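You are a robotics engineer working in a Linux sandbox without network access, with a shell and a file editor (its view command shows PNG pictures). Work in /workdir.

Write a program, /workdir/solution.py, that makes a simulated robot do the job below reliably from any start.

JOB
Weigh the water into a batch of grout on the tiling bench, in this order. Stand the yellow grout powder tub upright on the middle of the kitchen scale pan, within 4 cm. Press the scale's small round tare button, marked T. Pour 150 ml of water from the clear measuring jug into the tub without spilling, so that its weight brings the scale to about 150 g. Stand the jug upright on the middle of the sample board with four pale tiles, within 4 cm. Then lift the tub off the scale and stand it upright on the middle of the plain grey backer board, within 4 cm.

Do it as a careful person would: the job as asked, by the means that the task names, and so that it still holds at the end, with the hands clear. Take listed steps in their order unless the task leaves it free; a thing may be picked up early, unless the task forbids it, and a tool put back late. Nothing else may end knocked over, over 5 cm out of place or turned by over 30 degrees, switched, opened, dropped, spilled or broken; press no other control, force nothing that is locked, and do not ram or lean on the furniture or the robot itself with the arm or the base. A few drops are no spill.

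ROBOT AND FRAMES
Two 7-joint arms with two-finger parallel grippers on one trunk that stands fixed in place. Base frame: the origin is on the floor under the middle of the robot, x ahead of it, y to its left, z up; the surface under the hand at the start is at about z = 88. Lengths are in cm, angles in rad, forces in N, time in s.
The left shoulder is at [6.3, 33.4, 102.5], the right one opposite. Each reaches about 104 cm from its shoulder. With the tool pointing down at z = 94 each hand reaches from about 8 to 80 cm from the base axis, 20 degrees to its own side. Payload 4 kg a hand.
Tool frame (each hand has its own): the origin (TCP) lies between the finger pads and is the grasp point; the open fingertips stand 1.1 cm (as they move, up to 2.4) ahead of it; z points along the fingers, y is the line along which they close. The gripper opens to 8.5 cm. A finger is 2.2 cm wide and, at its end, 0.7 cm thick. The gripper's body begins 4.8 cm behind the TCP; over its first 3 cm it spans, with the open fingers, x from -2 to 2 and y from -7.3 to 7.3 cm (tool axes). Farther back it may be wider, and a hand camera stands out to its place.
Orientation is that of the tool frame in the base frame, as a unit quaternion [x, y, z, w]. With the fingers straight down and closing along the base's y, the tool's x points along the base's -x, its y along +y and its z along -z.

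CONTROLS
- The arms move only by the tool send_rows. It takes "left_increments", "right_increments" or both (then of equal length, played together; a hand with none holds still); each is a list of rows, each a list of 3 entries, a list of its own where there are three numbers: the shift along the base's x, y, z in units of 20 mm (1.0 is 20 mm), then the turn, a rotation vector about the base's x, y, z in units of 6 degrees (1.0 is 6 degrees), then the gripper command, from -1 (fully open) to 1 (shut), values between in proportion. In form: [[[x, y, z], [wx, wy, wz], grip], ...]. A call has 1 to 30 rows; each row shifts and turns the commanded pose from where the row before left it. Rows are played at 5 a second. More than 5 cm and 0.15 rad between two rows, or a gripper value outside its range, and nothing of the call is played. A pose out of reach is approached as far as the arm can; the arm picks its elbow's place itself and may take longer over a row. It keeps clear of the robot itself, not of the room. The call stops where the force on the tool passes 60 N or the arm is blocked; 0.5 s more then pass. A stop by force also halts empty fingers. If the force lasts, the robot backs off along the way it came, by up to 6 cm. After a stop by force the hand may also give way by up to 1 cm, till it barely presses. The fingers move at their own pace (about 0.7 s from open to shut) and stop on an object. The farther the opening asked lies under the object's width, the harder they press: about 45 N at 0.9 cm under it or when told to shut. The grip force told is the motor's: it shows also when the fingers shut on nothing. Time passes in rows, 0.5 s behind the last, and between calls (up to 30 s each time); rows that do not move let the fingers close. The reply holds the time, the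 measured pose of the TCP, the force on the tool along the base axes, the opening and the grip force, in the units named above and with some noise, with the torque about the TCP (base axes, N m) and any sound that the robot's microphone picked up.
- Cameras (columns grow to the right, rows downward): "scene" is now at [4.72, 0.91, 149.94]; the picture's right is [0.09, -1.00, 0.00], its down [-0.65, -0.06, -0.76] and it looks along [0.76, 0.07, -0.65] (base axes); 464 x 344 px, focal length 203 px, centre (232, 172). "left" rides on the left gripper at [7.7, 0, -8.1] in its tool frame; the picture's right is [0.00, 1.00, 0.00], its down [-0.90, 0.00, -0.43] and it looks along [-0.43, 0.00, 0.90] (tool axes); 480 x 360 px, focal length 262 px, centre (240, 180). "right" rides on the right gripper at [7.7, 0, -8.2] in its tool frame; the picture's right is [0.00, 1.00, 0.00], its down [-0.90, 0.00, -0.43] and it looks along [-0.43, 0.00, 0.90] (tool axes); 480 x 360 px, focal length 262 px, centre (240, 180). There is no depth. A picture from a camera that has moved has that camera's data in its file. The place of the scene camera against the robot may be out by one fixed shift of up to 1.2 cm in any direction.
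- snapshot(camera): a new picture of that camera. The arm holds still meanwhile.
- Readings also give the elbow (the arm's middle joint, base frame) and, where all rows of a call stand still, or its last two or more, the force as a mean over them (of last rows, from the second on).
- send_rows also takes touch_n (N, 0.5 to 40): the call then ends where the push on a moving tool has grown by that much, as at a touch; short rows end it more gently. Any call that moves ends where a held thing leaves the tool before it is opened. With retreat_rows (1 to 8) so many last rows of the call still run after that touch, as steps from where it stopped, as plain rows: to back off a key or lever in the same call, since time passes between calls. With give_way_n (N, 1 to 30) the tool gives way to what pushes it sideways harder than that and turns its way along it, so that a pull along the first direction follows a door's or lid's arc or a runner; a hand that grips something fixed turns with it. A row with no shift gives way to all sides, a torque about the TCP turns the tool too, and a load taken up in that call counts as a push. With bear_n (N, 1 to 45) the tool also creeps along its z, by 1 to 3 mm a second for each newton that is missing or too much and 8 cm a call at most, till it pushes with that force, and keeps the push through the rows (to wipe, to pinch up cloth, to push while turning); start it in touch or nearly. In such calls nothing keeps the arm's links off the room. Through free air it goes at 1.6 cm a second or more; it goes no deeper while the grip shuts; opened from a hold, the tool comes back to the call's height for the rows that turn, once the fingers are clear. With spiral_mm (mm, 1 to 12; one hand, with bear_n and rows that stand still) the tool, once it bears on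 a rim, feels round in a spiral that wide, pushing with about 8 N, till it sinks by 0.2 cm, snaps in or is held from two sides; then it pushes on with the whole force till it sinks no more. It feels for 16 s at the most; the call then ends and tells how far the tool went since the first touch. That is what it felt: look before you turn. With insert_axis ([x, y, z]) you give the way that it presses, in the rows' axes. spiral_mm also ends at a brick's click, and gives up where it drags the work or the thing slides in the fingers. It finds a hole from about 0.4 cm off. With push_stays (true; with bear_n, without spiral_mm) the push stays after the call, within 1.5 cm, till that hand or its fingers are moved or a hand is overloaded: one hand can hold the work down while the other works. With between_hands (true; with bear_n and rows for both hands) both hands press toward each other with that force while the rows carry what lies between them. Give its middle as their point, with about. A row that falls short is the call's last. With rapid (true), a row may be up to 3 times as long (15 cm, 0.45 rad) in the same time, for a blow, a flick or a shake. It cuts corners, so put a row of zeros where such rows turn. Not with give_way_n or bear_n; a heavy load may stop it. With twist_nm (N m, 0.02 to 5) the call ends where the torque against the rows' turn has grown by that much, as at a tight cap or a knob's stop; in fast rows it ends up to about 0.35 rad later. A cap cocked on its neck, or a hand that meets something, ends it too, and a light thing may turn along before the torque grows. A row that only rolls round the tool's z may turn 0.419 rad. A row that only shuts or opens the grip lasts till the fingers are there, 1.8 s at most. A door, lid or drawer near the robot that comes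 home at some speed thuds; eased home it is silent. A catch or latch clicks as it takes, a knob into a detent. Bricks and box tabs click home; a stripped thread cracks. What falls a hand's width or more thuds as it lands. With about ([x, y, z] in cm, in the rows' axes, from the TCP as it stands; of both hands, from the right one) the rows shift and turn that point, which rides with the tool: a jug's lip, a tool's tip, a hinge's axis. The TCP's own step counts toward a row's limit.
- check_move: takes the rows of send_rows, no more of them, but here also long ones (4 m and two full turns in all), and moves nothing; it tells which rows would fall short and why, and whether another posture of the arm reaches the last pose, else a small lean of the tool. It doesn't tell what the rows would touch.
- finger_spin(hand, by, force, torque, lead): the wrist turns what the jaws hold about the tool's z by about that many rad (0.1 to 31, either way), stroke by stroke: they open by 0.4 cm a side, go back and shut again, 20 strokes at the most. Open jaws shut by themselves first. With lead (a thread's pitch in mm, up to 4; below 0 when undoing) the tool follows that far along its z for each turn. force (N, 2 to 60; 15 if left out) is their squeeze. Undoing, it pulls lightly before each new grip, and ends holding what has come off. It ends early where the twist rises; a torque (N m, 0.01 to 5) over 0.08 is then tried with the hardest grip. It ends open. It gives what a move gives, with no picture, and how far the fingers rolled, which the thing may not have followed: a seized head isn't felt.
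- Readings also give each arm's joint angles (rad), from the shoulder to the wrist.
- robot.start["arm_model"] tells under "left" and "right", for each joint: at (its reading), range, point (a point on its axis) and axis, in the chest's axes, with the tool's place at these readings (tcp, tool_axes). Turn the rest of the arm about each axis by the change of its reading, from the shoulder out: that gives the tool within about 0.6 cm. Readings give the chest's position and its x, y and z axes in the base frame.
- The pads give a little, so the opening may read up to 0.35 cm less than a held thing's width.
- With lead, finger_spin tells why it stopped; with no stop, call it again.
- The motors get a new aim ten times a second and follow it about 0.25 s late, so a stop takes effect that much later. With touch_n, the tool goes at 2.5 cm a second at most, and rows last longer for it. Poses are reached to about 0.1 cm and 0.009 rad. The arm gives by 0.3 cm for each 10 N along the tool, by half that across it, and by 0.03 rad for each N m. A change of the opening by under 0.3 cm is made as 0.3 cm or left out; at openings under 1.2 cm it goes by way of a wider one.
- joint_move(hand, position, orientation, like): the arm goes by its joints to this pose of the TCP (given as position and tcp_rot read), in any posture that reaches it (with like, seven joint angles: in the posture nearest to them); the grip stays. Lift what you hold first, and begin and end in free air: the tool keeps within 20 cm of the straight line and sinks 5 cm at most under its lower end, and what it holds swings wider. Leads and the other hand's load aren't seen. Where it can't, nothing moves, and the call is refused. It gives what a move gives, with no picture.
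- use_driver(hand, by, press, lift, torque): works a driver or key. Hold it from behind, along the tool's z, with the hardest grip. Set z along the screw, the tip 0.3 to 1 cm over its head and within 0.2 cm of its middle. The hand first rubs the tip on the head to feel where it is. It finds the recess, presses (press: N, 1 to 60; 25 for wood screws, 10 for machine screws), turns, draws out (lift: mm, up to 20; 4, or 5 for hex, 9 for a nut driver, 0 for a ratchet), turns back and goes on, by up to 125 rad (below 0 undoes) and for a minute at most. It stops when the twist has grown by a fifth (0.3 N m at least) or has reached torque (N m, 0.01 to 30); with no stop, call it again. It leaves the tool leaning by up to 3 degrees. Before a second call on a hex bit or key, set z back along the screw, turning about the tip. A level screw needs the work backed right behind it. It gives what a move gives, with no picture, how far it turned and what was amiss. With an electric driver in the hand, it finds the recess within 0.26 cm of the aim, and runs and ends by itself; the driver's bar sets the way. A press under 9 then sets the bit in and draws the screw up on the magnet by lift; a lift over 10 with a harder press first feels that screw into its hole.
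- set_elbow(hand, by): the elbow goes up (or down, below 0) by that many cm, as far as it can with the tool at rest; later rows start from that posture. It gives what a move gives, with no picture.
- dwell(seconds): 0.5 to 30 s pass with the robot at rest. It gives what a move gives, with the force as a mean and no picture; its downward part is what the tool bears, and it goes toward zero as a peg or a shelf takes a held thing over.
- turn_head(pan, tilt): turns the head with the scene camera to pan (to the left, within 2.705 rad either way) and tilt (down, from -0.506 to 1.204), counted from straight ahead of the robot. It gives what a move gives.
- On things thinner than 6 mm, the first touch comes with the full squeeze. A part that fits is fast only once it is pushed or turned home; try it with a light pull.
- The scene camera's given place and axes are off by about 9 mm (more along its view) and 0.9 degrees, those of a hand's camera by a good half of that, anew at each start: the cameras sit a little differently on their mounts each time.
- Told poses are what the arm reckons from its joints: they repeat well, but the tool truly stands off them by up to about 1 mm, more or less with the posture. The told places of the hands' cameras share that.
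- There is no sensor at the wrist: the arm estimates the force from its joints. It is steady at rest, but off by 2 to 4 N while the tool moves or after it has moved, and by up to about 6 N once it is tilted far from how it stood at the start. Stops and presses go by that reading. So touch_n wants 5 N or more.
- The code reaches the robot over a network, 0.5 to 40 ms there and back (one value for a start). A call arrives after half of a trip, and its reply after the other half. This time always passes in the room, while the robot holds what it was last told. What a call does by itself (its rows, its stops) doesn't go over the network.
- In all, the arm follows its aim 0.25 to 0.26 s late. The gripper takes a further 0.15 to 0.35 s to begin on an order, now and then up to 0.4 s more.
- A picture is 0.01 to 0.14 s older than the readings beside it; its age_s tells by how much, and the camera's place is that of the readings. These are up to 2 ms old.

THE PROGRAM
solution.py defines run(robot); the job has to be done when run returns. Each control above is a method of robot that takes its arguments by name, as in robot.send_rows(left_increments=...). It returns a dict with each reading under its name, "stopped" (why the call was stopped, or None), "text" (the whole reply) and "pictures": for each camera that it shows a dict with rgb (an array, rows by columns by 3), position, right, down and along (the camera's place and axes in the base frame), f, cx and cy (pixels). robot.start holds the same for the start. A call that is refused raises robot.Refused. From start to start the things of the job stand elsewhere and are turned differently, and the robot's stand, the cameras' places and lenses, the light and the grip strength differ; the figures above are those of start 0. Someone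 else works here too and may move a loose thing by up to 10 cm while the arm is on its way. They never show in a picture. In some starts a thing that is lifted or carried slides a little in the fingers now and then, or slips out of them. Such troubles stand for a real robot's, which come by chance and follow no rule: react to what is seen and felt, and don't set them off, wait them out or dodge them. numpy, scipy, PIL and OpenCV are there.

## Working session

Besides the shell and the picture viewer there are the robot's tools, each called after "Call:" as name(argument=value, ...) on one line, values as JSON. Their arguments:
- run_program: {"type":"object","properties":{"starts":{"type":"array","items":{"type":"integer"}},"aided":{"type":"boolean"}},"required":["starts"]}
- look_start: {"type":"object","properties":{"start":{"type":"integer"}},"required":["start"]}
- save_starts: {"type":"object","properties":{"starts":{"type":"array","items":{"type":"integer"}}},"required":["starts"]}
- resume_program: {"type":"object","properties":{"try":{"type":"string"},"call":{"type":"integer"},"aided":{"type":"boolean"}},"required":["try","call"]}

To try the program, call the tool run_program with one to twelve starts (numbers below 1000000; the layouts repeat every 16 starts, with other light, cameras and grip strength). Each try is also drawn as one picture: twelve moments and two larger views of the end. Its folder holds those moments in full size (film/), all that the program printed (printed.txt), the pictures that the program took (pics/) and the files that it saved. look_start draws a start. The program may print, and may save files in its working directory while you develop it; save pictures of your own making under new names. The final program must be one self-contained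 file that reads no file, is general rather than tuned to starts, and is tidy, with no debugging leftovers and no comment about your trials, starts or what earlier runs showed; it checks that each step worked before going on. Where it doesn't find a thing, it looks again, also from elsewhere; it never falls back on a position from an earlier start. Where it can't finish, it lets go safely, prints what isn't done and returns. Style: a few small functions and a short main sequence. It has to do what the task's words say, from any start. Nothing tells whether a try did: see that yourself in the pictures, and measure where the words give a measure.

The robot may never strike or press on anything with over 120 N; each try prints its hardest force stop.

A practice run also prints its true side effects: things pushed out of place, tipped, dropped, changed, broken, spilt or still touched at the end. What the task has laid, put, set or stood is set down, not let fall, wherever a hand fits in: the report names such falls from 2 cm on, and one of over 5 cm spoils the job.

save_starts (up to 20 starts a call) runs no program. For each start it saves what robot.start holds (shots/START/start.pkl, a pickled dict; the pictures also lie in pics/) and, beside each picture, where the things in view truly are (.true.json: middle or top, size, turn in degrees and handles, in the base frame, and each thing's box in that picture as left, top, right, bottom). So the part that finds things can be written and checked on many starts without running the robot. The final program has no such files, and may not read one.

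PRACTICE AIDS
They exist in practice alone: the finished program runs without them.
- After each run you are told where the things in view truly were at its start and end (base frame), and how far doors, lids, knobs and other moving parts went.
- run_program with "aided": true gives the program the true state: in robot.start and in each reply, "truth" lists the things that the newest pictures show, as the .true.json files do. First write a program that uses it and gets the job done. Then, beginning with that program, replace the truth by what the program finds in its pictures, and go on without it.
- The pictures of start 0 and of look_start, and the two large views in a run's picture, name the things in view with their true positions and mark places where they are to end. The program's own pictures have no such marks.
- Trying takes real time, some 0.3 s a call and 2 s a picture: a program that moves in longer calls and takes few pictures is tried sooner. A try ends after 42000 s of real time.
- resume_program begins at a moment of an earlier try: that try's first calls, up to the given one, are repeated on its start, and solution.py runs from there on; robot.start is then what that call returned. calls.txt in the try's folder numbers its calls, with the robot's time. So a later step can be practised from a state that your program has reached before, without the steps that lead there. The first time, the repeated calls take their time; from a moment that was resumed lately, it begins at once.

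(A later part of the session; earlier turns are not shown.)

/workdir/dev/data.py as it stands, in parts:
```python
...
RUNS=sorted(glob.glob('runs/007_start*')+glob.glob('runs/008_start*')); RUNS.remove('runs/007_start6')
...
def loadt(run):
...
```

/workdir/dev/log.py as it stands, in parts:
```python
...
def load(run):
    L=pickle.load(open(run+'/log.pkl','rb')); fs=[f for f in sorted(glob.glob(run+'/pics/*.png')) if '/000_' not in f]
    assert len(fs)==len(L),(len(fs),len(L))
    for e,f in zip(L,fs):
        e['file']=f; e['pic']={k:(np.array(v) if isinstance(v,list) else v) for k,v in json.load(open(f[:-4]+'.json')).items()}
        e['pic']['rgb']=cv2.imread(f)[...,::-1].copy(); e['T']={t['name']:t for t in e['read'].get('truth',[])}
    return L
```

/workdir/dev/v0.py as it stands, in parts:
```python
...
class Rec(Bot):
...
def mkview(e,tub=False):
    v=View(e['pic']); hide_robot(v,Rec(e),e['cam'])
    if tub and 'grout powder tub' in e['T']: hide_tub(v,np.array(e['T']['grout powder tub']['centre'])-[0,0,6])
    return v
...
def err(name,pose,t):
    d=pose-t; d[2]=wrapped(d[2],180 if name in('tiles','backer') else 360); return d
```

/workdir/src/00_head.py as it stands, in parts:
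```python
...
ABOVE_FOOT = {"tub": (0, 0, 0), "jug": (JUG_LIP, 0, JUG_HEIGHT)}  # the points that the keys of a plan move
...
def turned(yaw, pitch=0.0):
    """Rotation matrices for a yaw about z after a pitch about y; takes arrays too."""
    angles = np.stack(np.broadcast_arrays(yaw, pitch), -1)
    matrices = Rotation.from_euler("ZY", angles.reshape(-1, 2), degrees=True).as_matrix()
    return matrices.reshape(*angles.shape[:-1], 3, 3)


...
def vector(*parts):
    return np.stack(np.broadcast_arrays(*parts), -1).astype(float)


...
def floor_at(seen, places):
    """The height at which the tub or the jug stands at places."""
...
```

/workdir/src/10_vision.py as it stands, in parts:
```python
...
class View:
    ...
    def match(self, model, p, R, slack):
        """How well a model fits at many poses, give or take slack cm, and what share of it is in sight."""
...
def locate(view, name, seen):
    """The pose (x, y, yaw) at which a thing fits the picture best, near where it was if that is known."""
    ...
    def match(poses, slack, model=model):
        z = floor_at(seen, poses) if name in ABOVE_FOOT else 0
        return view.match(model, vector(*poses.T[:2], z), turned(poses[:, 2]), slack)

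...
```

```bash
cd /workdir && cat src/20_plan.py src/30_bot.py
```

```text
# ---------------------------------------------------------------- planning

# Balls (x, y, z, radius) that cover the hand, in the tool frame, and what it carries.
HAND_BALLS = np.array([[0, 0, 0.5, 1.7], [0, 2, -3, 2.3], [0, -2, -3, 2.3], [0, 3.8, -7.5, 2.9], [0, -3.8, -7.5, 2.9],
                       [0, 0, -12, 4.2], [0, 0, -17, 4.7], [0, 0, -22.5, 4.8],
                       [8.3, 0, -9.5, 2.3], [5.5, 2.5, -17, 3], [5.5, -2.5, -17, 3]])
TUB_BALLS = np.array([[0, 0, 5, 5.3], [0, 0, 9.5, 6]])
JUG_BALLS = np.array([[-JUG_LIP, 0, -10, 5], [-JUG_LIP, 0, -3.5, 5.8], [-1.5, 0, -1, 1.7]])
CAMERA_AT, CAMERA_ALONG = np.array([7.7, 0, -8.1]), np.array([-0.428, 0, 0.904])


class Arm:
    """Kinematics of one arm, for many postures at once."""

    def __init__(self, start, hand):
        model = start["arm_model"][hand]
        chest, axes = np.array(start["chest position"]), np.array(start["chest axes"])
        self.side = HANDS[hand]
        self.at, self.limits = np.array(model["at"]), np.array(model["range"]).T
        self.axis = np.array(model["axis"]) @ axes
        self.axis /= np.linalg.norm(self.axis, axis=1, keepdims=True)
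        self.point = chest + np.array([*model["point"], model["tcp"]]) @ axes
        self.tool = Rotation.from_matrix((np.array(model["tool_axes"]) @ axes).T).as_matrix()

    def forward(self, q):
        """The points of the joints and the TCP, the joints' axes and the tool's rotation."""
        R = np.broadcast_to(np.eye(3), (len(q), 3, 3))
        points, axes = [np.broadcast_to(self.point[0], (len(q), 3))], []
        for j, K in enumerate(np.cross(np.eye(3), self.axis[:, None])):
            angle = (q[:, j] - self.at[j])[:, None, None]
            axes.append(R @ self.axis[j])
            R = R @ (np.eye(3) + np.sin(angle) * K + (1 - np.cos(angle)) * (K @ K))
            points.append(points[-1] + R @ (self.point[j + 1] - self.point[j]))
        return np.stack(points, 1), np.stack(axes, 1), R @ self.tool

    def follow(self, q, p, R, steps):
        """Move postures toward tool poses, elbow up; returns them and how far they fall short."""
        for _ in range(steps):
            points, axes, tool = self.forward(q)
            twist = Rotation.from_matrix(R @ tool.transpose(0, 2, 1)).as_rotvec()
            error = np.hstack([(p - points[:, 7]) / 30, twist])
            size = np.linalg.norm(error, axis=1, keepdims=True)
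            J = np.concatenate([np.cross(axes, points[:, 7:] - points[:, :7]) / 30, axes], 2)
            Jt = J.transpose(0, 2, 1)
            rise = np.cross(axes, points[:, 3:4] - points[:, :7])[..., 2] * (np.arange(7) < 3) / 150
            wanted = error / np.maximum(1, size / 0.5) - rotate(Jt, rise)
            q = q + rise + (J @ np.linalg.solve(Jt @ J + 1e-3 * np.eye(6), wanted[..., None]))[..., 0]
        return q, size[:, 0]

    def posture(self, p, R, other_wrist):
        """Elbow-up postures for tool poses, with either of the wrist's two solutions."""
        reach = p - 28 * R[:, :, 2] - self.point[1]
        q = vector(-self.side * np.arctan2(reach[:, 1], reach[:, 0]), 0.3, 0, 1.6, 0, 0.8, 0)
        q, short = self.follow(q, p, R, 25)
        swap = (q[:, 5] < 0) != other_wrist
        q[swap] = q[swap] * [1, 1, 1, 1, 1, -1, 1] + [0, 0, 0, 0, np.pi, 0, np.pi]
        return wrapped(q, 2 * np.pi), short

    def balls(self, q):
        """Balls that cover the arm and its hand."""
        points, _, R = self.forward(q)
        shoulder, elbow, wrist = points[:, 1], points[:, 3], points[:, 5]
        arm = [(shoulder + (elbow - shoulder) * t, r) for t, r in ((0, 7), (0.33, 5.5), (0.66, 5.5), (1, 7.5))]
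        arm += [(elbow + (wrist - elbow) * t, r) for t, r in ((0.35, 5), (0.68, 5), (1, 6.3))]
        arm = np.stack([vector(*centre.T, r) for centre, r in arm], 1)
        return np.concatenate([arm, carried(HAND_BALLS, points[:, 7], R)], 1)

    def slack(self, q):
        """How far postures stay from the ends of the joints and from a stretched elbow."""
        return np.minimum(np.minimum(q - self.limits[0], self.limits[1] - q).min(-1), q[..., 3] - 0.25)


def carried(balls, p, R):
    centres = p[..., None, :] + balls[:, :3] @ np.swapaxes(R, -1, -2)
    return np.concatenate([centres, np.broadcast_to(balls[:, 3:], (*centres.shape[:-1], 1))], -1)


def block(x, y, z, radius=0.0):
    """An obstacle: a box over the given ranges, widened sideways by a radius."""
    return np.array([np.mean(x), np.mean(y), np.mean(z), np.ptp(x) / 2, np.ptp(y) / 2, np.ptp(z) / 2, radius])


def clearance(balls, blocks, others=()):
    """The least gap of each set of balls to the blocks and to other balls."""
    x, y, z, r = np.moveaxis(balls.astype(np.float32), -1, 0).copy()
    gap = np.full(x.shape, 50, np.float32)
    for cx, cy, cz, hx, hy, hz, radius in np.array(blocks, np.float32).reshape(-1, 7):
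        side = np.sqrt(np.maximum(abs(x - cx) - hx, 0) ** 2 + np.maximum(abs(y - cy) - hy, 0) ** 2) - radius
        gap = np.minimum(gap, np.sqrt(np.maximum(side, 0) ** 2 + np.maximum(abs(z - cz) - hz, 0) ** 2))
    for cx, cy, cz, radius in np.array(others, np.float32).reshape(-1, 4):
        gap = np.minimum(gap, np.sqrt((x - cx) ** 2 + (y - cy) ** 2 + (z - cz) ** 2) - radius)
    return (gap - r).min(-1)


def obstacles(seen, without=None):
    """The room and the things on the bench as blocks."""
    (sx, sy), (cx, cy) = seen["shelf"][:2], seen["cutter"][:2]
    blocks = [block((0, 150), (-150, 150), (0, BENCH)), block(0, 0, (0, 140), 6), block(0, 0, (138, 165), 11),
              block((sx + 17, 150), (-150, 150), (0, 200)),
              block((sx - 2, 150), (-150, sy + 2), (SHELF_UNDER, 200)),
              block((sx + 9, 150), (-150, sy + 2), (109, 200)),
              block((cx - 10, cx + 10), (-150, cy), (0, 91)), block((cx - 6, cx + 6), (-150, cy - 1.5), (0, 102)),
              block((cx - 2, cx + 2), (-150, cy - 10), (0, 109.5), 2), block((cx, cx + 22), (-150, cy - 15), (0, 108))]
    if without != "tub" and "tub" in seen:
        blocks.append(block(*seen["tub"][:2], (0, floor_at(seen, seen["tub"]) + TUB_HEIGHT), 6))
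    if without != "jug" and "jug" in seen:
        top = floor_at(seen, seen["jug"]) + JUG_HEIGHT
        for along, radius in ((0, 5.8), (5, 2.5), (-8.5, 1.8)):
            blocks.append(block(*placed(seen["jug"], (along, 0))[:2], (0, top), radius))
    return blocks


def between(keys, step, turn):
    """Fill in a path of keys (x, y, z, yaw, pitch) along its last axis but one; also gives each one's place in it."""
    change = np.diff(keys, axis=-2)
    need = np.maximum(np.linalg.norm(change[..., :3], axis=-1) / step, np.linalg.norm(change[..., 3:], axis=-1) / turn)
    counts = np.ceil(need.reshape(-1, need.shape[-1]).max(0) + 1e-6).astype(int)
    legs = np.repeat(np.arange(len(counts)), counts)
    part = np.concatenate([np.arange(1, n + 1) / n for n in counts])
    return keys[..., legs, :] + change[..., legs, :] * part[:, None], legs + part


def tool_poses(keys, offset, frame):
    """Tool poses for keys of a point that rides with the tool; offset and frame give the tool in that point's axes."""
    R = turned(keys[..., 3], keys[..., 4])
    return keys[..., :3] + rotate(R, offset), R @ frame


def rate_paths(bot, hand, way, seen, thing):
    """Rate many ways of one hand by their clearance and the slack left in the joints."""
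    arm, count = bot.arms[hand], len(way.keys)
    others = bot.balls(bot.other(hand))
    q, short = arm.posture(*tool_poses(way.keys[:, 0], way.offset, way.frame), way.other_wrist)
    first, slack = q, arm.slack(q)
    swing = bot.joints(hand) + (q - bot.joints(hand))[:, None] * np.linspace(0.2, 1, 7)[:, None]
    gap = clearance(arm.balls(swing.reshape(-1, 7)), obstacles(seen), others).reshape(count, -1).min(1) - 1.5
    keys, places = between(way.keys, 7, 18)
    p, R = tool_poses(keys, way.offset[:, None], way.frame[:, None])
    blocks, postures, travel = obstacles(seen, thing), [], 0
    for k, place in enumerate(places):
        before = q
        q, error = arm.follow(q, p[:, k], R[:, k], 3)
        postures.append(q)
        travel = travel + abs(q - before).sum(1)
        short, slack = np.maximum(short, error), np.minimum(slack, arm.slack(q))
        gap = np.minimum(gap, clearance(arm.balls(q), blocks, others))
        if any(low <= place <= high for low, high in way.loaded):
            load = carried(way.load, keys[:, k, :3], turned(keys[:, k, 3], keys[:, k, 4]))
            gap = np.minimum(gap, clearance(load, blocks[1:], others))
    safety = np.minimum(np.minimum(gap, slack * 15), (0.03 - short) * 250)
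    score = np.minimum(safety, 4) + 0.1 * np.minimum(gap, 8) + np.minimum(slack, 0.5) - 0.04 * travel - way.cost
    return [SimpleNamespace(hand=hand, score=score[i], safety=safety[i], posture=first[i], keys=way.keys[i],
                            offset=way.offset[i], frame=way.frame[i], places=places,
                            postures=np.array([each[i] for each in postures])) for i in range(count)]


def search(bot, propose, seen, thing=None, hands=HANDS, count=400):
    """Safe plans, best first. propose(hand, dice) makes ways out of rows of numbers from 0 to 1."""
    found = []
    for hand in hands:
        dice = bot.random.random((count, 10))
        for spread in (0.15, 0.08, 0.04, 0):
            plans = rate_paths(bot, hand, propose(hand, dice.T), seen, thing)
            for plan, thrown in zip(plans, dice):
                plan.propose, plan.dice = propose, thrown
            found += [plan for plan in plans if plan.safety > 0.3]
            best = np.argsort([-plan.score for plan in plans])[:count // 25]
            dice = np.repeat(dice[best], 10, 0)
            dice = np.clip(dice + bot.random.normal(0, spread, dice.shape), 0, 1)
    return sorted(found, key=lambda plan: -plan.score)


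def refresh(plan):
    """Lay a plan's keys out anew for where things were last seen."""
    plan.keys = plan.propose(plan.hand, plan.dice[:, None]).keys[0]


def span(die, low, high):
    return low + (high - low) * die


def outward(hand, place):
    """The yaw from a shoulder toward a place."""
    return bearing([place[0] - 6.3, place[1] - 33.4 * HANDS[hand]])


def stack_keys(*keys):
    return np.stack(np.broadcast_arrays(*keys), 1)


def shifted(key, shift):
    return key + np.concatenate([shift, np.zeros((*np.shape(shift)[:-1], 2))], -1)


def halfway(a, b, die_x, die_y):
    return shifted((a + b) / 2, 25 * vector(2 * die_x - 1, 2 * die_y - 1, 0) ** 3)


def tub_ways(seen, onto):
    """Pinch the tub's slanted wall at the side of its rim and carry it low to a goal. The keys are of its foot."""
    def propose(hand, dice):
        tub, goal = seen["tub"], seen[onto]
        lean, side, flipped = span(dice[0], 28, 58), np.where(dice[1] < 0.5, 1, -1), dice[2] < 0.3
        frame = Rotation.from_euler("x", -5.5 * side[:, None], degrees=True).as_matrix() @ tool_frame(0, lean, flipped)
        depth = np.interp(lean, [35, 45, 58], [2.2, 1.5, 0.4])
        offset = vector(0.2, side * (5.7 - 0.1 * depth), TUB_HEIGHT - depth)
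        yaw_from = outward(hand, tub) + span(dice[3], -100, 100)
        yaw_to = outward(hand, goal) + span(dice[4], -100, 100)
        pick, put = vector(*tub[:2], floor_at(seen, tub), yaw_from, 0), vector(*goal[:2], TOPS[onto], yaw_to, 0)
        lifted, over = vector(*tub[:2], CARRY, yaw_from, 0), vector(*goal[:2], TOPS[onto] + 3.5, yaw_to, 0)
        back_from, back_to = (rotate(turned(yaw), [-1, 0, 0]) for yaw in (yaw_from, yaw_to))
        keys = stack_keys(shifted(pick, 9 * back_from + [0, 0, 13]), shifted(pick, 2 * back_from + [0, 0, 6]), pick,
                          lifted, halfway(lifted, over, *dice[5:7]), over, put,
                          shifted(put, 2 * back_to + [0, 0, 5]), shifted(put, 14 * back_to + [0, 0, 6]))
        detour = np.linalg.norm(np.diff(keys[:, 3:6, :2], axis=1), axis=2).sum(1)
        return SimpleNamespace(keys=keys, offset=offset, frame=frame, other_wrist=dice[7] < 0.5, load=TUB_BALLS,
                               loaded=[(3.3, 5)], cost=0.02 * detour + 0.3 * flipped - 0.7 * depth)
    return propose


POUR_PATH = np.array([[0, -9, 6], [30, -3.5, 5], [45, -2.2, 4.4], [55, -1.8, 3.4], [65, -1.8, 2.9], [100, -1.8, 2.6]])


def pour_key(tub, yaw, pitch):
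    """The key of the jug's lip at a pitch; POUR_PATH holds pitch, reach from the tub's axis, height over its rim."""
    ahead, up = (np.interp(pitch, POUR_PATH[:, 0], column) for column in POUR_PATH.T[1:])
    lip = rotate(turned(yaw), vector(ahead, 0, up)) + [tub[0], tub[1], TOPS["scale"] + TUB_HEIGHT]
    return vector(*np.moveaxis(lip, -1, 0), yaw, pitch)


def standing_key(place, foot, yaw):
    """The key of the jug's lip when the jug stands upright at a place."""
    lip = rotate(turned(yaw), [JUG_LIP, 0, JUG_HEIGHT]) + [place[0], place[1], foot]
    return vector(*np.moveaxis(lip, -1, 0), yaw, 0)


def jug_ways(seen, pouring, any_yaw=False):
    """Take the handle's upright bar from the side, pour if asked, and go to the tiles. The keys are of the lip."""
    def propose(hand, dice):
        lean, side = span(dice[0], 58, 80), np.where(dice[1] < 0.5, 90, -90)
        frame = tool_frame(side, lean)
        offset = [-JUG_LIP - JUG_BAR, 0, 9.3 - JUG_HEIGHT] - 0.9 * frame[:, :, 2]
        start = outward(hand, seen["jug"])
        yaw_from = start - side + (span(dice[9], -90, 90) if any_yaw else wrapped(seen["jug"][2] + side - start))
        yaw_pour = np.where(side > 0, span(dice[2], -180, -130), span(dice[2], -40, -8))
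        yaw_to = outward(hand, seen["tiles"]) + span(dice[3], -110, 60) - side
        pick = standing_key(seen["jug"], floor_at(seen, seen["jug"]), yaw_from)
        put = standing_key(seen["tiles"], TOPS["tiles"], yaw_to)
        lifted, over = standing_key(seen["jug"], CARRY, yaw_from), standing_key(seen["tiles"], CARRY + 0.5, yaw_to)
        back_from, back_to = (-rotate(turned(yaw), frame[:, :, 2]) for yaw in (yaw_from, yaw_to))
        if pouring:
            ready = pour_key(seen["tub"], yaw_pour, 0)
            tilts = [pour_key(seen["tub"], yaw_pour, pitch) for pitch in (45, 85, 45)]
            middle = [halfway(lifted, ready, *dice[4:6]), ready, *tilts, ready, halfway(ready, over, *dice[6:8])]
        else:
            middle = [halfway(lifted, over, *dice[4:6])]
        keys = stack_keys(shifted(pick, 12 * back_from + [0, 0, 8]), shifted(pick, 6 * back_from), pick, lifted,
                          *middle, over, put, shifted(put, 6 * back_to), shifted(put, 10 * back_to + [0, 0, 9]))
        detour = np.linalg.norm(np.diff(keys[:, 3:-3, :2], axis=1), axis=2).sum(1)
        loaded = [(3.3, 4.7), (9.3, 11)] if pouring else [(3.3, 5)]
        return SimpleNamespace(keys=keys, offset=offset, frame=frame, other_wrist=dice[8] < 0.5, load=JUG_BALLS,
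                               loaded=loaded, cost=0.015 * detour + 0.01 * abs(wrapped(yaw_from - seen["jug"][2])))
    return propose


def turn_ways(seen, yaw):
    """Pinch the handle from above and turn the jug where it stands. The keys are of its foot."""
    def propose(hand, dice):
        frame = tool_frame(0, span(dice[0], 0, 20), dice[1] < 0.5)
        turn = wrapped(yaw - seen["jug"][2])
        turn = np.where(dice[2] < 0.7, turn, turn - 360 * np.sign(turn))
        foot = floor_at(seen, seen["jug"])
        pick, put = (vector(*seen["jug"][:2], foot, seen["jug"][2] + part * turn, 0) for part in (0, 1))
        up = np.array([0, 0, 1.0])
        keys = stack_keys(shifted(pick, 17 * up), shifted(pick, 8 * up), pick, put, shifted(put, 13 * up))
        return SimpleNamespace(keys=keys, offset=vector(-9.0, 0, np.full(len(turn), 11.3)), frame=frame,
                               other_wrist=dice[3] < 0.3, loaded=[], cost=0.005 * abs(turn))
    return propose


def button_ways(seen):
    """Come down on the tare button with shut fingers. The keys are of the fingertips' lowest edge."""
    def propose(hand, dice):
        button = placed(seen["scale"], BUTTON_AT, BUTTON_TOP)
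        lean, flipped = span(dice[0], 8, 22), dice[1] < 0.5
        yaw = seen["scale"][2] + span(dice[2], -70, 110)
        frame = tool_frame(0, lean, flipped)
        offset = -2.4 * frame[:, :, 2] + rotate(turned(0, -lean), [0.8, 0, 0])
        on, back = vector(*button, yaw, 0), -rotate(turned(yaw), frame[:, :, 2])
        keys = stack_keys(shifted(on, 17 * back), shifted(on, 4 * back), shifted(on, np.array([0, 0, 1.5])))
        return SimpleNamespace(keys=keys, offset=offset, frame=frame, other_wrist=dice[3] < 0.5, loaded=[], cost=0.02 * lean)
    return propose


def view_ways(target, yaws=(-70, 70), leans=(5, 35), distances=(32, 42), keep_right=100):
    """Point a hand's camera at a target, with the fingers right of a given y. The keys are of the camera."""
    def propose(hand, dice):
        yaw, lean, distance = span(dice[0], *yaws), span(dice[1], *leans), span(dice[2], *distances)
        camera = target - tool_frame(yaw, lean)[:, :, 2] * distance[:, None]
        flipped = dice[3] < 0.3
        frame = tool_frame(span(dice[4], -20, 20), lean + np.where(flipped, -1, 1) * span(dice[5], 5, 22), flipped)
        key = vector(*camera.T, yaw, 0)
        keys = stack_keys(shifted(key, np.array([0, 0, 8.0])), key)
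        inward = (camera + rotate(turned(yaw) @ frame, [0, 0, 2] - CAMERA_AT))[:, 1] - keep_right
        return SimpleNamespace(keys=keys, offset=-frame @ CAMERA_AT, frame=frame, other_wrist=dice[6] < 0.5, loaded=[],
                               cost=0.1 * distance + 0.5 * np.maximum(inward, 0))
    return propose
# ---------------------------------------------------------------- moving

class Bot:
    """The robot together with its latest readings."""

    def __init__(self, robot):
        self.robot, self.last = robot, dict(robot.start)
        self.arms = {hand: Arm(robot.start, hand) for hand in HANDS}
        self.grip, self.held = dict.fromkeys(HANDS, -1.0), None
        self.random = np.random.default_rng(0)

    def call(self, control, **arguments):
        self.last.update(getattr(self.robot, control)(**arguments))
        return self.last["stopped"]

    def other(self, hand):
        return "left" if hand == "right" else "right"

    def joints(self, hand):
        return np.array(self.last[hand + "_joint angles"])

    def balls(self, hand):
        return self.arms[hand].balls(self.joints(hand)[None])[0]

    def pose(self, hand):
        return np.array(self.last[hand + "_position"]), Rotation.from_quat(self.last[hand + "_tcp_rot"]).as_matrix()

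    def rows(self, hand, p, R, split=True):
        """Rows that lead from where the tool is through the given poses."""
        rows, (p0, R0) = [], self.pose(hand)
        for p1, R1 in zip(p, R):
            shift, turn = p1 - p0, Rotation.from_matrix(R1 @ R0.T).as_rotvec()
            n = 1 + split * int(max(np.linalg.norm(shift) / 4.8, np.linalg.norm(turn) / 0.145))
            rows += [[(shift / n / 2).tolist(), (np.degrees(turn) / n / 6).tolist(), self.grip[hand]]] * n
            p0, R0 = p1, R1
        return rows

    def play(self, hand, rows, **options):
        """Send rows; returns why they were stopped, or None."""
        for first in range(0, len(rows), 30):
            stopped = self.call("send_rows", **{hand + "_increments": rows[first:first + 30]}, **options)
            if stopped:
                return stopped
        return None

    def shift(self, hand, by, **options):
        p, R = self.pose(hand)
        return self.play(hand, self.rows(hand, [p + by], [R]), **options)

    def fingers(self, hand, opening):
        """Drive the fingers to an opening in cm; returns the opening they reach."""
        self.grip[hand] = 1 - opening / 4.25
        self.play(hand, [[[0, 0, 0], [0, 0, 0], self.grip[hand]]])
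        return self.last[hand + "_opening"]

    def swing(self, hand, p, R, posture):
        """Go to a pose by the joints; returns whether the arm got there."""
        try:
            stopped = self.call("joint_move", hand=hand, position=p.tolist(),
                                orientation=Rotation.from_matrix(R).as_quat().tolist(), like=posture.tolist())
        except self.robot.Refused:
            return False
        return not stopped

    def look(self, camera):
        self.call("snapshot", camera=camera)
        return self.last["pictures"][camera]


def move(bot, plan, keys, **options):
    """Send a plan's hand through keys; returns why it was stopped, or None."""
    poses = tool_poses(np.reshape(keys, (-1, 5)), plan.offset, plan.frame) if len(keys) else ([], [])
    return bot.play(plan.hand, bot.rows(plan.hand, *poses), **options)


def go(bot, plan, keys, step=3.0, turn=6.0, **options):
    """Follow keys from the first on, in rows of a given shift and turn at most."""
    return move(bot, plan, between(keys, step, turn)[0], **options)


def reachable(bot, plan):
    keys = np.repeat(plan.keys, 2, 0)
    rows = bot.rows(plan.hand, *tool_poses((keys[1:-1] + keys[2:]) / 2, plan.offset, plan.frame), split=False)
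    return "fall short" not in bot.robot.check_move(**{plan.hand + "_increments": rows})["text"]


def begin(bot, plans, what):
    """Bring a hand to the start of the best plan that the robot confirms it can follow."""
    tried = []
    for plan in plans:
        if len(tried) < 8 and all(plan.hand != old.hand or abs(plan.dice - old.dice).max() > 0.15 for old in tried):
            if tried and plan.hand != tried[-1].hand:
                park(bot, tried[-1].hand)
            tried.append(plan)
            if bot.swing(plan.hand, *tool_poses(plan.keys[0], plan.offset, plan.frame), plan.posture) and reachable(bot, plan):
                return plan
    raise Trouble(f"found no safe way to {what}")


def park(bot, hand):
    """Put a hand up at its own side, out of the way and out of the head's view."""
    p, R = np.array([36, 58 * HANDS[hand], 126.0]), tool_frame(25 * HANDS[hand], 25)
    now = bot.pose(hand)[0]
    if np.linalg.norm(now - p) < 1:
        return
    if now[2] < 116:
        bot.shift(hand, [min(0, 52 - now[0]), 0, 0])
        bot.shift(hand, [0, 0, 116 - now[2]])
    if not bot.swing(hand, p, R, bot.arms[hand].posture(p[None], R[None], False)[0][0]):
        bot.play(hand, bot.rows(hand, [p], [R]))
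```

```bash
cd /workdir && cat src/40_steps.py dev/e6.py
```

```text
# ---------------------------------------------------------------- handling

def observe(bot, seen, *cameras):
    """Take pictures and note where things are; returns the names of those found."""
    return set().union(*(notice(bot, seen, camera) for camera in cameras))


def inspect(bot, seen, target, hands=HANDS, **limits):
    """Bring a hand's camera near a point and look."""
    plan = begin(bot, search(bot, view_ways(target, **limits), seen, hands=hands), "look closer")
    go(bot, plan, plan.keys[:2])
    return observe(bot, seen, plan.hand)


def survey(bot, seen):
    for hand in HANDS:
        park(bot, hand)
    observe(bot, seen, "scene")


def changed(before, seen):
    """Whether something has moved too far for a plan to stay good."""
    turn = abs(wrapped(before["jug"][2] - seen["jug"][2]))
    return turn > 20 or any(apart(before[name], seen[name]) > 3 for name in THINGS)


def take_hold(bot, seen, plan, name, opening, width):
    """Close in on a thing, looking on the way, and grip it; returns whether the hand has it."""
    plan.seen, plan.opening, reached = dict(seen), opening, 0
    bot.fingers(plan.hand, opening)
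    for step in (2.5, 1.2):
        if name not in observe(bot, seen, "scene", plan.hand) or changed(plan.seen, seen):
            break
        refresh(plan)
        reached += 1
        if go(bot, plan, plan.keys[reached - 1:reached + 1], step, touch_n=15):
            break
    else:
        if width[0] < bot.fingers(plan.hand, 0) < width[1]:
            bot.held, plan.sunk = name, 0
            return True
        bot.fingers(plan.hand, opening)
    move(bot, plan, plan.keys[:reached][::-1])
    return False


def well_held(bot, seen, plan):
    """Whether the load still sits in the fingers as it was taken."""
    if bot.last[plan.hand + "_opening"] < 0.2:
        return False
    plan.sunk = sinking(bot, seen, plan)
    return plan.sunk < 1


def carry(bot, seen, plan, keys, step=2.0):
    """Carry the load in short legs; returns whether it got there well held and with nothing else moved."""
    dense = between(keys, step, 5)[0]
    for leg in np.array_split(dense, 1 + len(dense) // 5):
        if move(bot, plan, leg) or not well_held(bot, seen, plan):
            return False
        observe(bot, seen, "scene")
        if changed(plan.seen, seen):
            return False
    return True


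def level_key(bot, seen, plan):
    """The nearest key of the carrying path at which the load would stand on one level."""
    keys = np.vstack([plan.keys[3], between(plan.keys[3:-3], 1, 3)[0]])
    feet = keys[:, :3] - rotate(turned(keys[:, 3]), ABOVE_FOOT[bot.held])
    uneven = np.ptp(floor_at(seen, feet[:, None] + rotate(turned(np.arange(0, 360, 30)), [5.8, 0, 0])), axis=1)
    away = np.linalg.norm(tool_poses(keys, plan.offset, plan.frame)[0] - bot.pose(plan.hand)[0], axis=1)
    return keys[np.argmin(away + 100 * (uneven + keys[:, 4]))]


def let_go(bot, seen, plan, key=None):
    """Set the load down under a key, or at the nearest level place, open the fingers and draw back."""
    hand, name = plan.hand, bot.held
    if bot.last[hand + "_opening"] > 0.2:
        key = level_key(bot, seen, plan) if key is None else key
        foot = key[:3] - rotate(turned(key[3]), ABOVE_FOOT[name])
        put = key - [0, 0, foot[2] - floor_at(seen, foot), 0, 0]
        up = np.array([0, 0, 1.0, 0, 0])
        move(bot, plan, [key + max(0, plan.sunk - 1) * up], touch_n=20)
        if not go(bot, plan, np.array([key, put + (max(0, plan.sunk) + 1) * up]), 0.5, touch_n=20):
            go(bot, plan, np.array([put + (max(0, plan.sunk) + 1) * up, put]), 0.3, touch_n=10)
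        bot.fingers(hand, min(plan.opening, 3.2))
        seen[name] = vector(*foot[:2], key[3])
    p, R = bot.pose(hand)
    turn = turned(bearing((R @ plan.frame.T)[:, 0]) - plan.keys[-3, 3])
    bot.play(hand, bot.rows(hand, p + rotate(turn, plan.keys[-2:, :3] - plan.keys[-3, :3]), [R, R]))
    bot.held = None
    observe(bot, seen, hand)


def deliver(bot, seen, plan, first):
    """Carry the load from a key of its plan to the goal and set it down, or earlier if there is trouble."""
    arrived = first is not None and carry(bot, seen, plan, plan.keys[first:-3])
    if arrived:
        observe(bot, seen, plan.hand)
        arrived = not changed(plan.seen, seen)
    if arrived:
        refresh(plan)
    let_go(bot, seen, plan, plan.keys[-4] if arrived else None)


def lift(bot, seen, plan):
    return carry(bot, seen, plan, plan.keys[2:4], 1.4)


def grip_jug(bot, seen, pouring):
    """Take the jug by its handle; returns the plan, or None if that failed or the jug had to be turned first."""
    hands = ["left"] if pouring else HANDS
    inspect(bot, seen, vector(*seen["jug"][:2], BENCH + 7))
    survey(bot, seen)
    plans = search(bot, jug_ways(seen, pouring), seen, "jug", hands)
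    if not plans or plans[0].safety < 1.5:
        turn_jug(bot, seen, search(bot, jug_ways(seen, pouring, any_yaw=True), seen, "jug", hands))
        return None
    if pouring:
        inspect(bot, seen, placed(seen["scale"], DISPLAY_AT, TOPS["scale"]), ["right"], yaws=(55, 110), leans=(32, 48),
                distances=(23, 36), keep_right=seen["scale"][1] - 12)
        plans = search(bot, jug_ways(seen, pouring), seen, "jug", hands)
    plan = begin(bot, plans, "carry the jug")
    return plan if take_hold(bot, seen, plan, "jug", 2.8, (0.6, 1.6)) else None


def turn_jug(bot, seen, plans):
    """Turn the jug where it stands to suit the best of the plans."""
    if not plans:
        raise Trouble("found no safe way to carry the jug")
    plan = begin(bot, search(bot, turn_ways(seen, plans[0].keys[2, 3]), seen, "jug"), "turn the jug")
    if take_hold(bot, seen, plan, "jug", 6, (1.5, 3)):
        go(bot, plan, plan.keys[2:4], 2, 4)
        bot.fingers(plan.hand, 5)
        bot.held = None
        bot.shift(plan.hand, [0, 0, 13])


# ---------------------------------------------------------------- the steps

def stand_tub(bot, seen, goal):
    for _ in range(8):
        survey(bot, seen)
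        if apart(seen["tub"], seen[goal]) < 2.5:
            return
        plan = begin(bot, search(bot, tub_ways(seen, goal), seen, "tub"), "move the tub")
        if take_hold(bot, seen, plan, "tub", 3.6, (0.3, 1.8)):
            deliver(bot, seen, plan, 3 if lift(bot, seen, plan) else None)
    raise Trouble("the tub does not stand where it should")


def tare(bot, seen):
    for _ in range(4):
        plan = begin(bot, search(bot, button_ways(seen), seen, hands=["right"]), "press the tare button")
        planned = dict(seen)
        bot.fingers("right", 0)
        observe(bot, seen, "right")
        if changed(planned, seen):
            continue
        refresh(plan)
        go(bot, plan, plan.keys[:2])
        observe(bot, seen, "right")
        refresh(plan)
        go(bot, plan, plan.keys[1:3])
        bot.shift("right", [0, 0, -1])
        bot.play("right", [[[0, 0, -0.075], [0, 0, 0], 1]] * 8, touch_n=10)
        move(bot, plan, plan.keys[::-1])
        observe(bot, seen, "right")
        if weight(bot, seen) == 0:
            return
    raise Trouble("the scale is not tared")


def add_water(bot, seen):
    for _ in range(8):
        survey(bot, seen)
        plan = grip_jug(bot, seen, True)
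        if plan:
            poured = lift(bot, seen, plan) and carry(bot, seen, plan, plan.keys[3:6]) and pour(bot, seen, plan)
            deliver(bot, seen, plan, 9 if poured else None)
            if poured:
                return
    raise Trouble("the water is not poured")


def stand_jug(bot, seen):
    for _ in range(8):
        survey(bot, seen)
        if apart(seen["jug"], seen["tiles"]) < 2.5:
            return
        plan = grip_jug(bot, seen, False)
        if plan:
            deliver(bot, seen, plan, 3 if lift(bot, seen, plan) else None)
    raise Trouble("the jug does not stand on the sample board")


def run(robot):
    bot, seen = Bot(robot), {}
    bot.call("turn_head", pan=0, tilt=0.85)
    stand_tub(bot, seen, "scale")
    tare(bot, seen)
    add_water(bot, seen)
    stand_jug(bot, seen)
    stand_tub(bot, seen, "backer")

import pickle, traceback, time
np.set_printoptions(precision=1,suppress=True,linewidth=170)
NAMES=dict(tub='grout powder tub',jug='measuring jug',scale='kitchen scale pan',tiles='tiled sample board',backer='backer board',cutter='tile snapper carriage')
THINGS=['tub','jug','scale','tiles','backer']
LOG=[]
def rec(bot,seen,cam,**extra):
    import sys
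    pic=bot.look(cam)
    tags=[]; f=sys._getframe()
    while f and f.f_code.co_name!='run': tags.append(f.f_code.co_name); f=f.f_back
    LOG.append(dict(cam=cam,tag='/'.join(tags[2:][::-1]),read={k:v for k,v in bot.last.items() if k not in('pictures','arm_model','text')},seen=dict(seen),held=bot.held,**extra))
    return tags
def sinking(bot,seen,plan):
    rec(bot,seen,plan.hand,offset=plan.offset,frame=plan.frame); t=next((t for t in bot.last['truth'] if t['name']==NAMES[bot.held]),None)
    if not t: print('held not seen'); return 0
    p,R=bot.pose(plan.hand); R0=R@plan.frame.T
    c=p-R0@plan.offset-R0@ABOVE_FOOT[bot.held]+R0@([0,0,6] if bot.held=='tub' else [-1.35,0,7.25])
    d=t['centre']-c; LOG[-1]['d']=d; sunk=-d[2]-(0.4 if bot.held=='jug' else 0.1)
    if sunk>0.5 or len(LOG)<16 and 'lift' in LOG[-1]['tag']: print(f"{bot.last['time']:.0f}s {bot.held} sunk {R0.T@d} tilt {t['tilt']} op {bot.last[plan.hand+'_opening']} f {bot.last[plan.hand+'_grasp_force']:.0f} {LOG[-1]['tag'][-34:]}")
    return sunk
def notice(bot,seen,cam):
    tags=rec(bot,seen,cam); found=set()
    for k,n in NAMES.items():
        if k==bot.held: continue
        t=next((t for t in bot.last['truth'] if t['name']==n),None)
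        if not t: continue
        found.add(k); c=t.get('centre',t.get('top')); a=np.radians(t.get('yaw',0))
        if k=='jug': new=np.array([c[0]-1.35*np.cos(a),c[1]-1.35*np.sin(a),wrapped(t['yaw']+180)])
        elif k=='cutter': new=np.array([c[0],c[1]+10,0]); seen['shelf']=np.array([c[0]+22.4,c[1]+25.5,0])
        elif k=='scale': new=np.array([c[0],c[1],wrapped(t['yaw']+90)])
        else: new=np.array([c[0],c[1],t['yaw']*(k!='tub')],float)
        if k in seen and apart(new,seen[k])>1: print(f"{bot.last['time']:.0f}s {k} moved {(new-seen[k])} {LOG[-1]['tag']}")
        seen[k]=new
    return found
def weight(bot,seen): return 0
def pour(bot,seen,plan):
    observe(bot,seen,'left','right')
    for a,b in((0,27),(27,0)):
        ks=pour_key(seen['tub'],plan.keys[5,3],np.linspace(a,b,10)[1:])
        if bot.play('left',bot.rows('left',*tool_poses(ks,plan.offset,plan.frame))): return False
        if b: observe(bot,seen,'scene','right'); sinking(bot,seen,plan)
    return True
_call=Bot.call
def call(self,control,**k):
    s=_call(self,control,**k)
    if s and 'as much as was asked' not in s: print(f"{self.last['time']:.0f}s",control,s[:130],self.last['left_opening'],self.last['right_opening'])
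    elif s and k.get('touch_n')==15: print(f"{self.last['time']:.0f}s",'touch on approach',s[:18])
    return s
Bot.call=call
def run(robot):
    bot,seen=Bot(robot),{}; t0=time.time()
    try:
        for h in HANDS: park(bot,h)
        bot.call('turn_head',pan=-0.3,tilt=0.85); observe(bot,seen,'scene')
        bot.call('turn_head',pan=0,tilt=0.85); observe(bot,seen,'scene')
        inspect(bot,seen,vector(*seen['jug'][:2],95))
        stand_tub(bot,seen,'scale'); tare(bot,seen); add_water(bot,seen); stand_jug(bot,seen); stand_tub(bot,seen,'backer')
    except Exception: print(traceback.format_exc()[-330:])
    pickle.dump(LOG,open('log.pkl','wb')); print('t',bot.last['time'],len(LOG),round(time.time()-t0))
```

```bash
cd /workdir && cat dev/log.py dev/data.py dev/v0.py dev/v1.py dev/v2.py dev/v3.py; ls runs/008_start29; ls runs/008_start29/pics | head -20; cat runs/008_start29/pics/000_left.json | head -60
```

```text
import pickle,glob,json,cv2,numpy as np
def load(run):
    L=pickle.load(open(run+'/log.pkl','rb')); fs=[f for f in sorted(glob.glob(run+'/pics/*.png')) if '/000_' not in f]
    assert len(fs)==len(L),(len(fs),len(L))
    for e,f in zip(L,fs):
        e['file']=f; e['pic']={k:(np.array(v) if isinstance(v,list) else v) for k,v in json.load(open(f[:-4]+'.json')).items()}
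        e['pic']['rgb']=cv2.imread(f)[...,::-1].copy(); e['T']={t['name']:t for t in e['read'].get('truth',[])}
    return L
exec(open('dev/log.py').read())
RUNS=sorted(glob.glob('runs/007_start*')+glob.glob('runs/008_start*')); RUNS.remove('runs/007_start6')
NAMES=dict(tub='grout powder tub',jug='measuring jug',scale='kitchen scale pan',tiles='tiled sample board',backer='backer board',cutter='tile snapper carriage')
def tpose(k,t):
    c=t.get('centre',t.get('top')); a=np.radians(t.get('yaw',0))
    if k=='jug': return np.array([c[0]-1.35*np.cos(a),c[1]-1.35*np.sin(a),(t['yaw']+360)%360-180])
    if k=='cutter': return np.array([c[0],c[1]+10,0])
    if k=='scale': return np.array([c[0],c[1],(t['yaw']+270)%360-180])
    return np.array([c[0],c[1],t['yaw']*(k!='tub')],float)
def loadt(run):
    L=load(run)
    for i,e in enumerate(L):
        e['true']=dict(e['seen']); e['run']=run; e['i']=i
        for k,n in NAMES.items():
            if n in e['T']: e['true'][k]=tpose(k,e['T'][n])
    for k in list(NAMES)+['shelf']:
        first=next(e['true'][k] for e in L if k in e['true'])
        for e in L: e['true'].setdefault(k,first)
    return L
def proj(p,P):
    d=np.asarray(P,float)-p['position']; z=d@p['along']
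    return np.stack([p['cx']+p['f']*(d@p['right'])/z,p['cy']+p['f']*(d@p['down'])/z],-1)-0.5
def tile(ims,cols):
    h=max(i.shape[0] for i in ims); w=max(i.shape[1] for i in ims); out=np.zeros((h*((len(ims)+cols-1)//cols),w*cols,3),np.uint8)
    for k,i in enumerate(ims): out[k//cols*h:k//cols*h+i.shape[0],k%cols*w:k%cols*w+i.shape[1]]=i
    cv2.imwrite('dev/m.png',out[...,::-1])
def crop(e,P,r,size):
    p=e['pic']; c=proj(p,P); rr=r*p['f']/((np.asarray(P)-p['position'])@p['along']); s=size/2/rr
    return cv2.warpAffine(p['rgb'],np.array([[s,0,size/2-s*c[0]],[0,s,size/2-s*c[1]]]),(size,size),flags=cv2.INTER_CUBIC)
exec(open('dev/off.py').read()); exec(open('dev/data.py').read())
class Rec(Bot):
    def __init__(s,e):
        if e['run'] not in ARMS:
            st=pickle.load(open(f"shots/{int(e['run'].split('start')[1])%16}/start.pkl",'rb')); ARMS[e['run']]={h:Arm(st,h) for h in HANDS}
        s.arms=ARMS[e['run']]; s.last=e['read']; s.held=e.get('held')
ARMS={}
def mkview(e,tub=False):
    v=View(e['pic']); hide_robot(v,Rec(e),e['cam'])
    if tub and 'grout powder tub' in e['T']: hide_tub(v,np.array(e['T']['grout powder tub']['centre'])-[0,0,6])
    return v
def draw(v,name,pose,seen,im=None,s=2,col=(0,255,0)):
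    if im is None:
        im=cv2.resize(np.clip(v.rgb*(0.55+0.65*v.clear[...,None]),0,255).astype(np.uint8),None,fx=s,fy=s,interpolation=cv2.INTER_CUBIC)
    p=vector(pose[0],pose[1],floor_at(seen,pose) if name in ABOVE_FOOT else 0)[None]; R=turned(np.array([pose[2]]))
    for kind,w,line in LOOKS[name][0](rotate(np.swapaxes(R,1,2),v.eye-p)):
        px,d=v.pixels(p[:,None]+line@np.swapaxes(R,1,2))
        for q in px[0][d[0]>1]: cv2.circle(im,(int((q.real+.5)*s),int((q.imag+.5)*s)),1,col,-1)
    return im
def err(name,pose,t):
    d=pose-t; d[2]=wrapped(d[2],180 if name in('tiles','backer') else 360); return d
exec(open('dev/v0.py').read())
ims=[]
for run in RUNS:
    L=loadt(run); e=L[1]; v=mkview(e); seen={}; out=[]; t0=time.time(); im=None
    for name in LOOKS:
        pose,fit,sight=locate(v,name,seen); seen[name]=pose; d=err(name,pose,e['true'][name])
        out.append(f"{name[:3]} {d[0]:4.1f} {d[1]:4.1f} {d[2]:3.0f} f{fit:.2f}".replace('0.','.')); im=draw(v,name,pose,seen,im)
        if name=='tub': hide_tub(v,vector(*pose[:2],88))
    print(run[5:].replace('start',''),'|'.join(out),f'{time.time()-t0:.0f}s'); ims.append(im[60:560])
tile(ims[7:11],2)
exec(open('dev/v0.py').read())
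ims=[]
for run in RUNS[7:13]:
    L=loadt(run)
    picks=[L[2]]+[[e for e in L if e['cam']!='scene' and e['tag'].startswith(t)][k] for t,k in(('stand_tub/take_hold',1),('add_water/grip_jug/take_hold',1),('tare',0))]
    for e in picks:
        v=mkview(e); p,R=Rec(e).pose(e['cam']); half=e['read'][e['cam']+'_opening']/2
        # rectify on the plane x=1.1 (tool axes)
        s=40; Y,Z=np.meshgrid(half+np.arange(-1.5,2.5,1/s),np.arange(3.5,-3,-1/s))
        out=[]
        for side in(-1,1):
            px,_=v.pixels(p+vector(1.1,side*Y,Z)@R.T); im=np.clip(v.sample(v.rgb,px)*1.6,0,255).astype(np.uint8)
            for y in(0,0.7): im[::4,int((y+1.5)*s)]=(255,0,0)
            for z in(2.4,0,-1.35): im[int((3.5-z)*s),::4]=(0,255,0)
            out.append(im[:,::side])
        im=np.hstack(out).copy(); cv2.putText(im,f"{e['cam'][0]} {2*half:.1f}",(3,14),0,0.5,(255,255,0)); ims.append(im)
ims=[ims[r*4+c] for c in range(4) for r in range(6)]
tile(ims,6)
exec(open('dev/v0.py').read())
M={}
for run in RUNS:
    L=loadt(run); out=[]
    for h in HANDS:
        st=pickle.load(open(f"shots/{int(run.split('start')[1])%16}/start.pkl",'rb'))
        pic={k:v for k,v in json.load(open(f'{run}/pics/000_{h}.json')).items()}; pic['rgb']=cv2.imread(f'{run}/pics/000_{h}.png')[...,::-1]
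        R=Rotation.from_quat(st[h+'_tcp_rot']).as_matrix(); p=np.array(st[h+'_position'])
        m=mount_error([(View(pic),p,R)]); M[run,h]=m
        es=[e for e in L if e['cam']==h and e['read'][h+'_opening']>8.4]
        out.append(f"{h[0]} {m} "+(str(mount_error([(View(es[0]['pic']),*Rec(es[0]).pose(h))])-m) if es else ''))
    print(run[5:],*out)
print(np.mean(list(M.values()),0),np.std(list(M.values()),0)); pickle.dump(M,open('dev/mount.pkl','wb'))
calls.txt
film
film.png
log.pkl
pics
printed.txt
solution.py
000_left.json
000_left.png
000_right.json
000_right.png
000_scene.json
000_scene.png
006_scene.json
006_scene.png
008_scene.json
008_scene.png
013_left.json
013_left.png
018_scene.json
018_scene.png
023_scene.json
023_scene.png
024_left.json
024_left.png
026_scene.json
026_scene.png
{"position": [29.29, 6.68, 129.2], "right": [0.0013, 1.0, -0.0004], "down": [0.9024, -0.0009, 0.4308], "along": [0.4308, -0.0009, -0.9024], "f": 262.2, "cx": 240.0, "cy": 180.0, "age_s": 0.104}
```

View /workdir/start0/pics/000_scene.png

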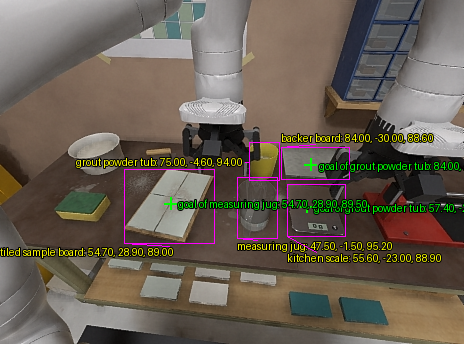

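```bash
cd /workdir && cat dev/off.py && cat > dev/v4.py <<'EOF'
exec(open('dev/v0.py').read())
import sys
M=pickle.load(open('dev/mount.pkl','rb'))
res=[]
for run in RUNS[int(sys.argv[1])::2]:
    L=loadt(run)
    for e in L:
        if e['cam']=='scene' or 'well_held' in e['tag']: continue
        for name in ['tub','jug','scale','tiles','backer']:
            if name==e['held']: continue
            t=e['true'][name]; v=mkview(e,tub=name!='tub')
            z=floor_at(e['true'],t) if name in ABOVE_FOOT else 0
            fit0,sight0=v.match(LOOKS[name][0],vector(t[0],t[1],z)[None],turned(np.array([t[2]])),0.3)
            if sight0[0]<0.15: continue
            pose,fit,sight=locate(v,name,e['true']); d=err(name,pose,t)
            p,R=Rec(e).pose(e['cam'])
            res.append(dict(run=run,i=e['i'],tag=e['tag'],cam=e['cam'],name=name,d=d,fit=fit,sight=sight,sight0=sight0[0],dist=np.linalg.norm(vector(t[0],t[1],92)-v.eye),corr=R@M[run,e['cam']]))
pickle.dump(res,open(f'dev/hand{sys.argv[1]}.pkl','wb'))
EOF
(OMP_NUM_THREADS=1 python3 dev/v4.py 0 & OMP_NUM_THREADS=1 python3 dev/v4.py 1; wait) 2>&1 | tail
```

```text
import sys,json,pickle,time,glob
for f in sorted(glob.glob('src/*.py')): exec(compile(open(f).read(),f,'exec'))
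np.set_printoptions(precision=2,suppress=True,linewidth=170)
def true_things(s):
    T={}
    for c in ('scene','left','right'):
        for t in json.load(open(f'shots/{s}/pics/000_{c}.true.json'))['things']: T[t['name']]=t
    return T
CUT={0:(59.6,-48),5:(49.6,-58),8:(49.6,-48),10:(49.6,-58),15:(49.6,-48)}
def true_seen(s):
    T=true_things(s%16); j=T['measuring jug']; a=np.radians(j['yaw'])
    c=T['tile snapper carriage']['centre'][:2] if 'tile snapper carriage' in T else CUT[s%16]
    return dict(tub=np.array([*T['grout powder tub']['centre'][:2],0]),
      jug=np.array([j['centre'][0]-1.35*np.cos(a),j['centre'][1]-1.35*np.sin(a),wrapped(j['yaw']+180)]),
      scale=np.array([*T['kitchen scale pan']['top'][:2],0]),tiles=np.array([*T['tiled sample board']['centre'][:2],T['tiled sample board']['yaw']]),
      backer=np.array([*T['backer board']['centre'][:2],T['backer board']['yaw']]),cutter=np.array([c[0],c[1]+10,0]),shelf=np.array([c[0]+22.4,c[1]+25.5,0]))
class Fake:
    def __init__(s,st):
        s.arms={h:Arm(st,h) for h in HANDS}; s.random=np.random.default_rng(0)
        s.q={h:s.arms[h].posture(np.array([[36,58*HANDS[h],126.]]),tool_frame(np.array([25.*HANDS[h]]),np.array([25.])),np.array([False]))[0][0] for h in HANDS}
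    def joints(s,h): return s.q[h]
    def other(s,h): return 'left' if h=='right' else 'right'
    def balls(s,h): return s.arms[h].balls(s.q[h][None])[0]
Traceback (most recent call last):
  File "/workdir/dev/v4.py", line 10, in <module>
    if name==e['held']: continue
             ~^^^^^^^^
KeyError: 'held'
Traceback (most recent call last):
  File "/workdir/dev/v4.py", line 10, in <module>
    if name==e['held']: continue
             ~^^^^^^^^
KeyError: 'held'
```

```bash
cd /workdir && python3 - <<'EOF'
exec(open('dev/v0.py').read())
for run in (RUNS[0],RUNS[10]):
    L=loadt(run)
    print(run,len(L)); print([ (e['i'],e['cam'][0],e['tag'].replace('take_hold','th').replace('observe','o').replace('<genexpr>','').replace('stand_','s')[-26:],e.get('held','?')) for e in L][:200 if run==RUNS[0] else 0])
EOF
```

```text
runs/007_start0 45
[(0, 's', '', '?'), (1, 's', '', '?'), (2, 'l', 'inspect', '?'), (3, 's', 'stub/survey', '?'), (4, 's', 'stub/th', '?'), (5, 'l', 'stub/th', '?'), (6, 's', 'stub/th', '?'), (7, 'l', 'stub/th', '?'), (8, 'l', 'stub/lift', '?'), (9, 's', 'stub/deliver', '?'), (10, 'l', 'stub/deliver', '?'), (11, 'l', 'stub', '?'), (12, 's', 'stub/survey', '?'), (13, 'r', 'tare', '?'), (14, 'r', 'tare', '?'), (15, 'r', 'tare', '?'), (16, 's', 'add_water/grip_jug/survey', '?'), (17, 'l', 'add_water/grip_jug/inspect', '?'), (18, 's', 'add_water/grip_jug/survey', '?'), (19, 'r', 'add_water/grip_jug/inspect', '?'), (20, 's', 'add_water/grip_jug/th', '?'), (21, 'l', 'add_water/grip_jug/th', '?'), (22, 's', 'add_water/grip_jug/th', '?'), (23, 'l', 'add_water/grip_jug/th', '?'), (24, 'l', 'add_water/lift', '?'), (25, 's', 'add_water/pour', '?'), (26, 'l', 'add_water/pour', '?'), (27, 'r', 'add_water/pour', '?'), (28, 's', 'add_water/pour', '?'), (29, 'l', 'add_water/pour',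 '?'), (30, 'r', 'add_water/pour', '?'), (31, 's', 'add_water/deliver', '?'), (32, 'l', 'add_water/deliver', '?'), (33, 'l', 'add_water', '?'), (34, 's', 'sjug/survey', '?'), (35, 's', 'stub/survey', '?'), (36, 's', 'stub/th', '?'), (37, 'r', 'stub/th', '?'), (38, 's', 'stub/th', '?'), (39, 'r', 'stub/th', '?'), (40, 'r', 'stub/lift', '?'), (41, 's', 'stub/deliver', '?'), (42, 'r', 'stub/deliver', '?'), (43, 'r', 'stub', '?'), (44, 's', 'stub/survey', '?')]
runs/008_start12 87
[]
```

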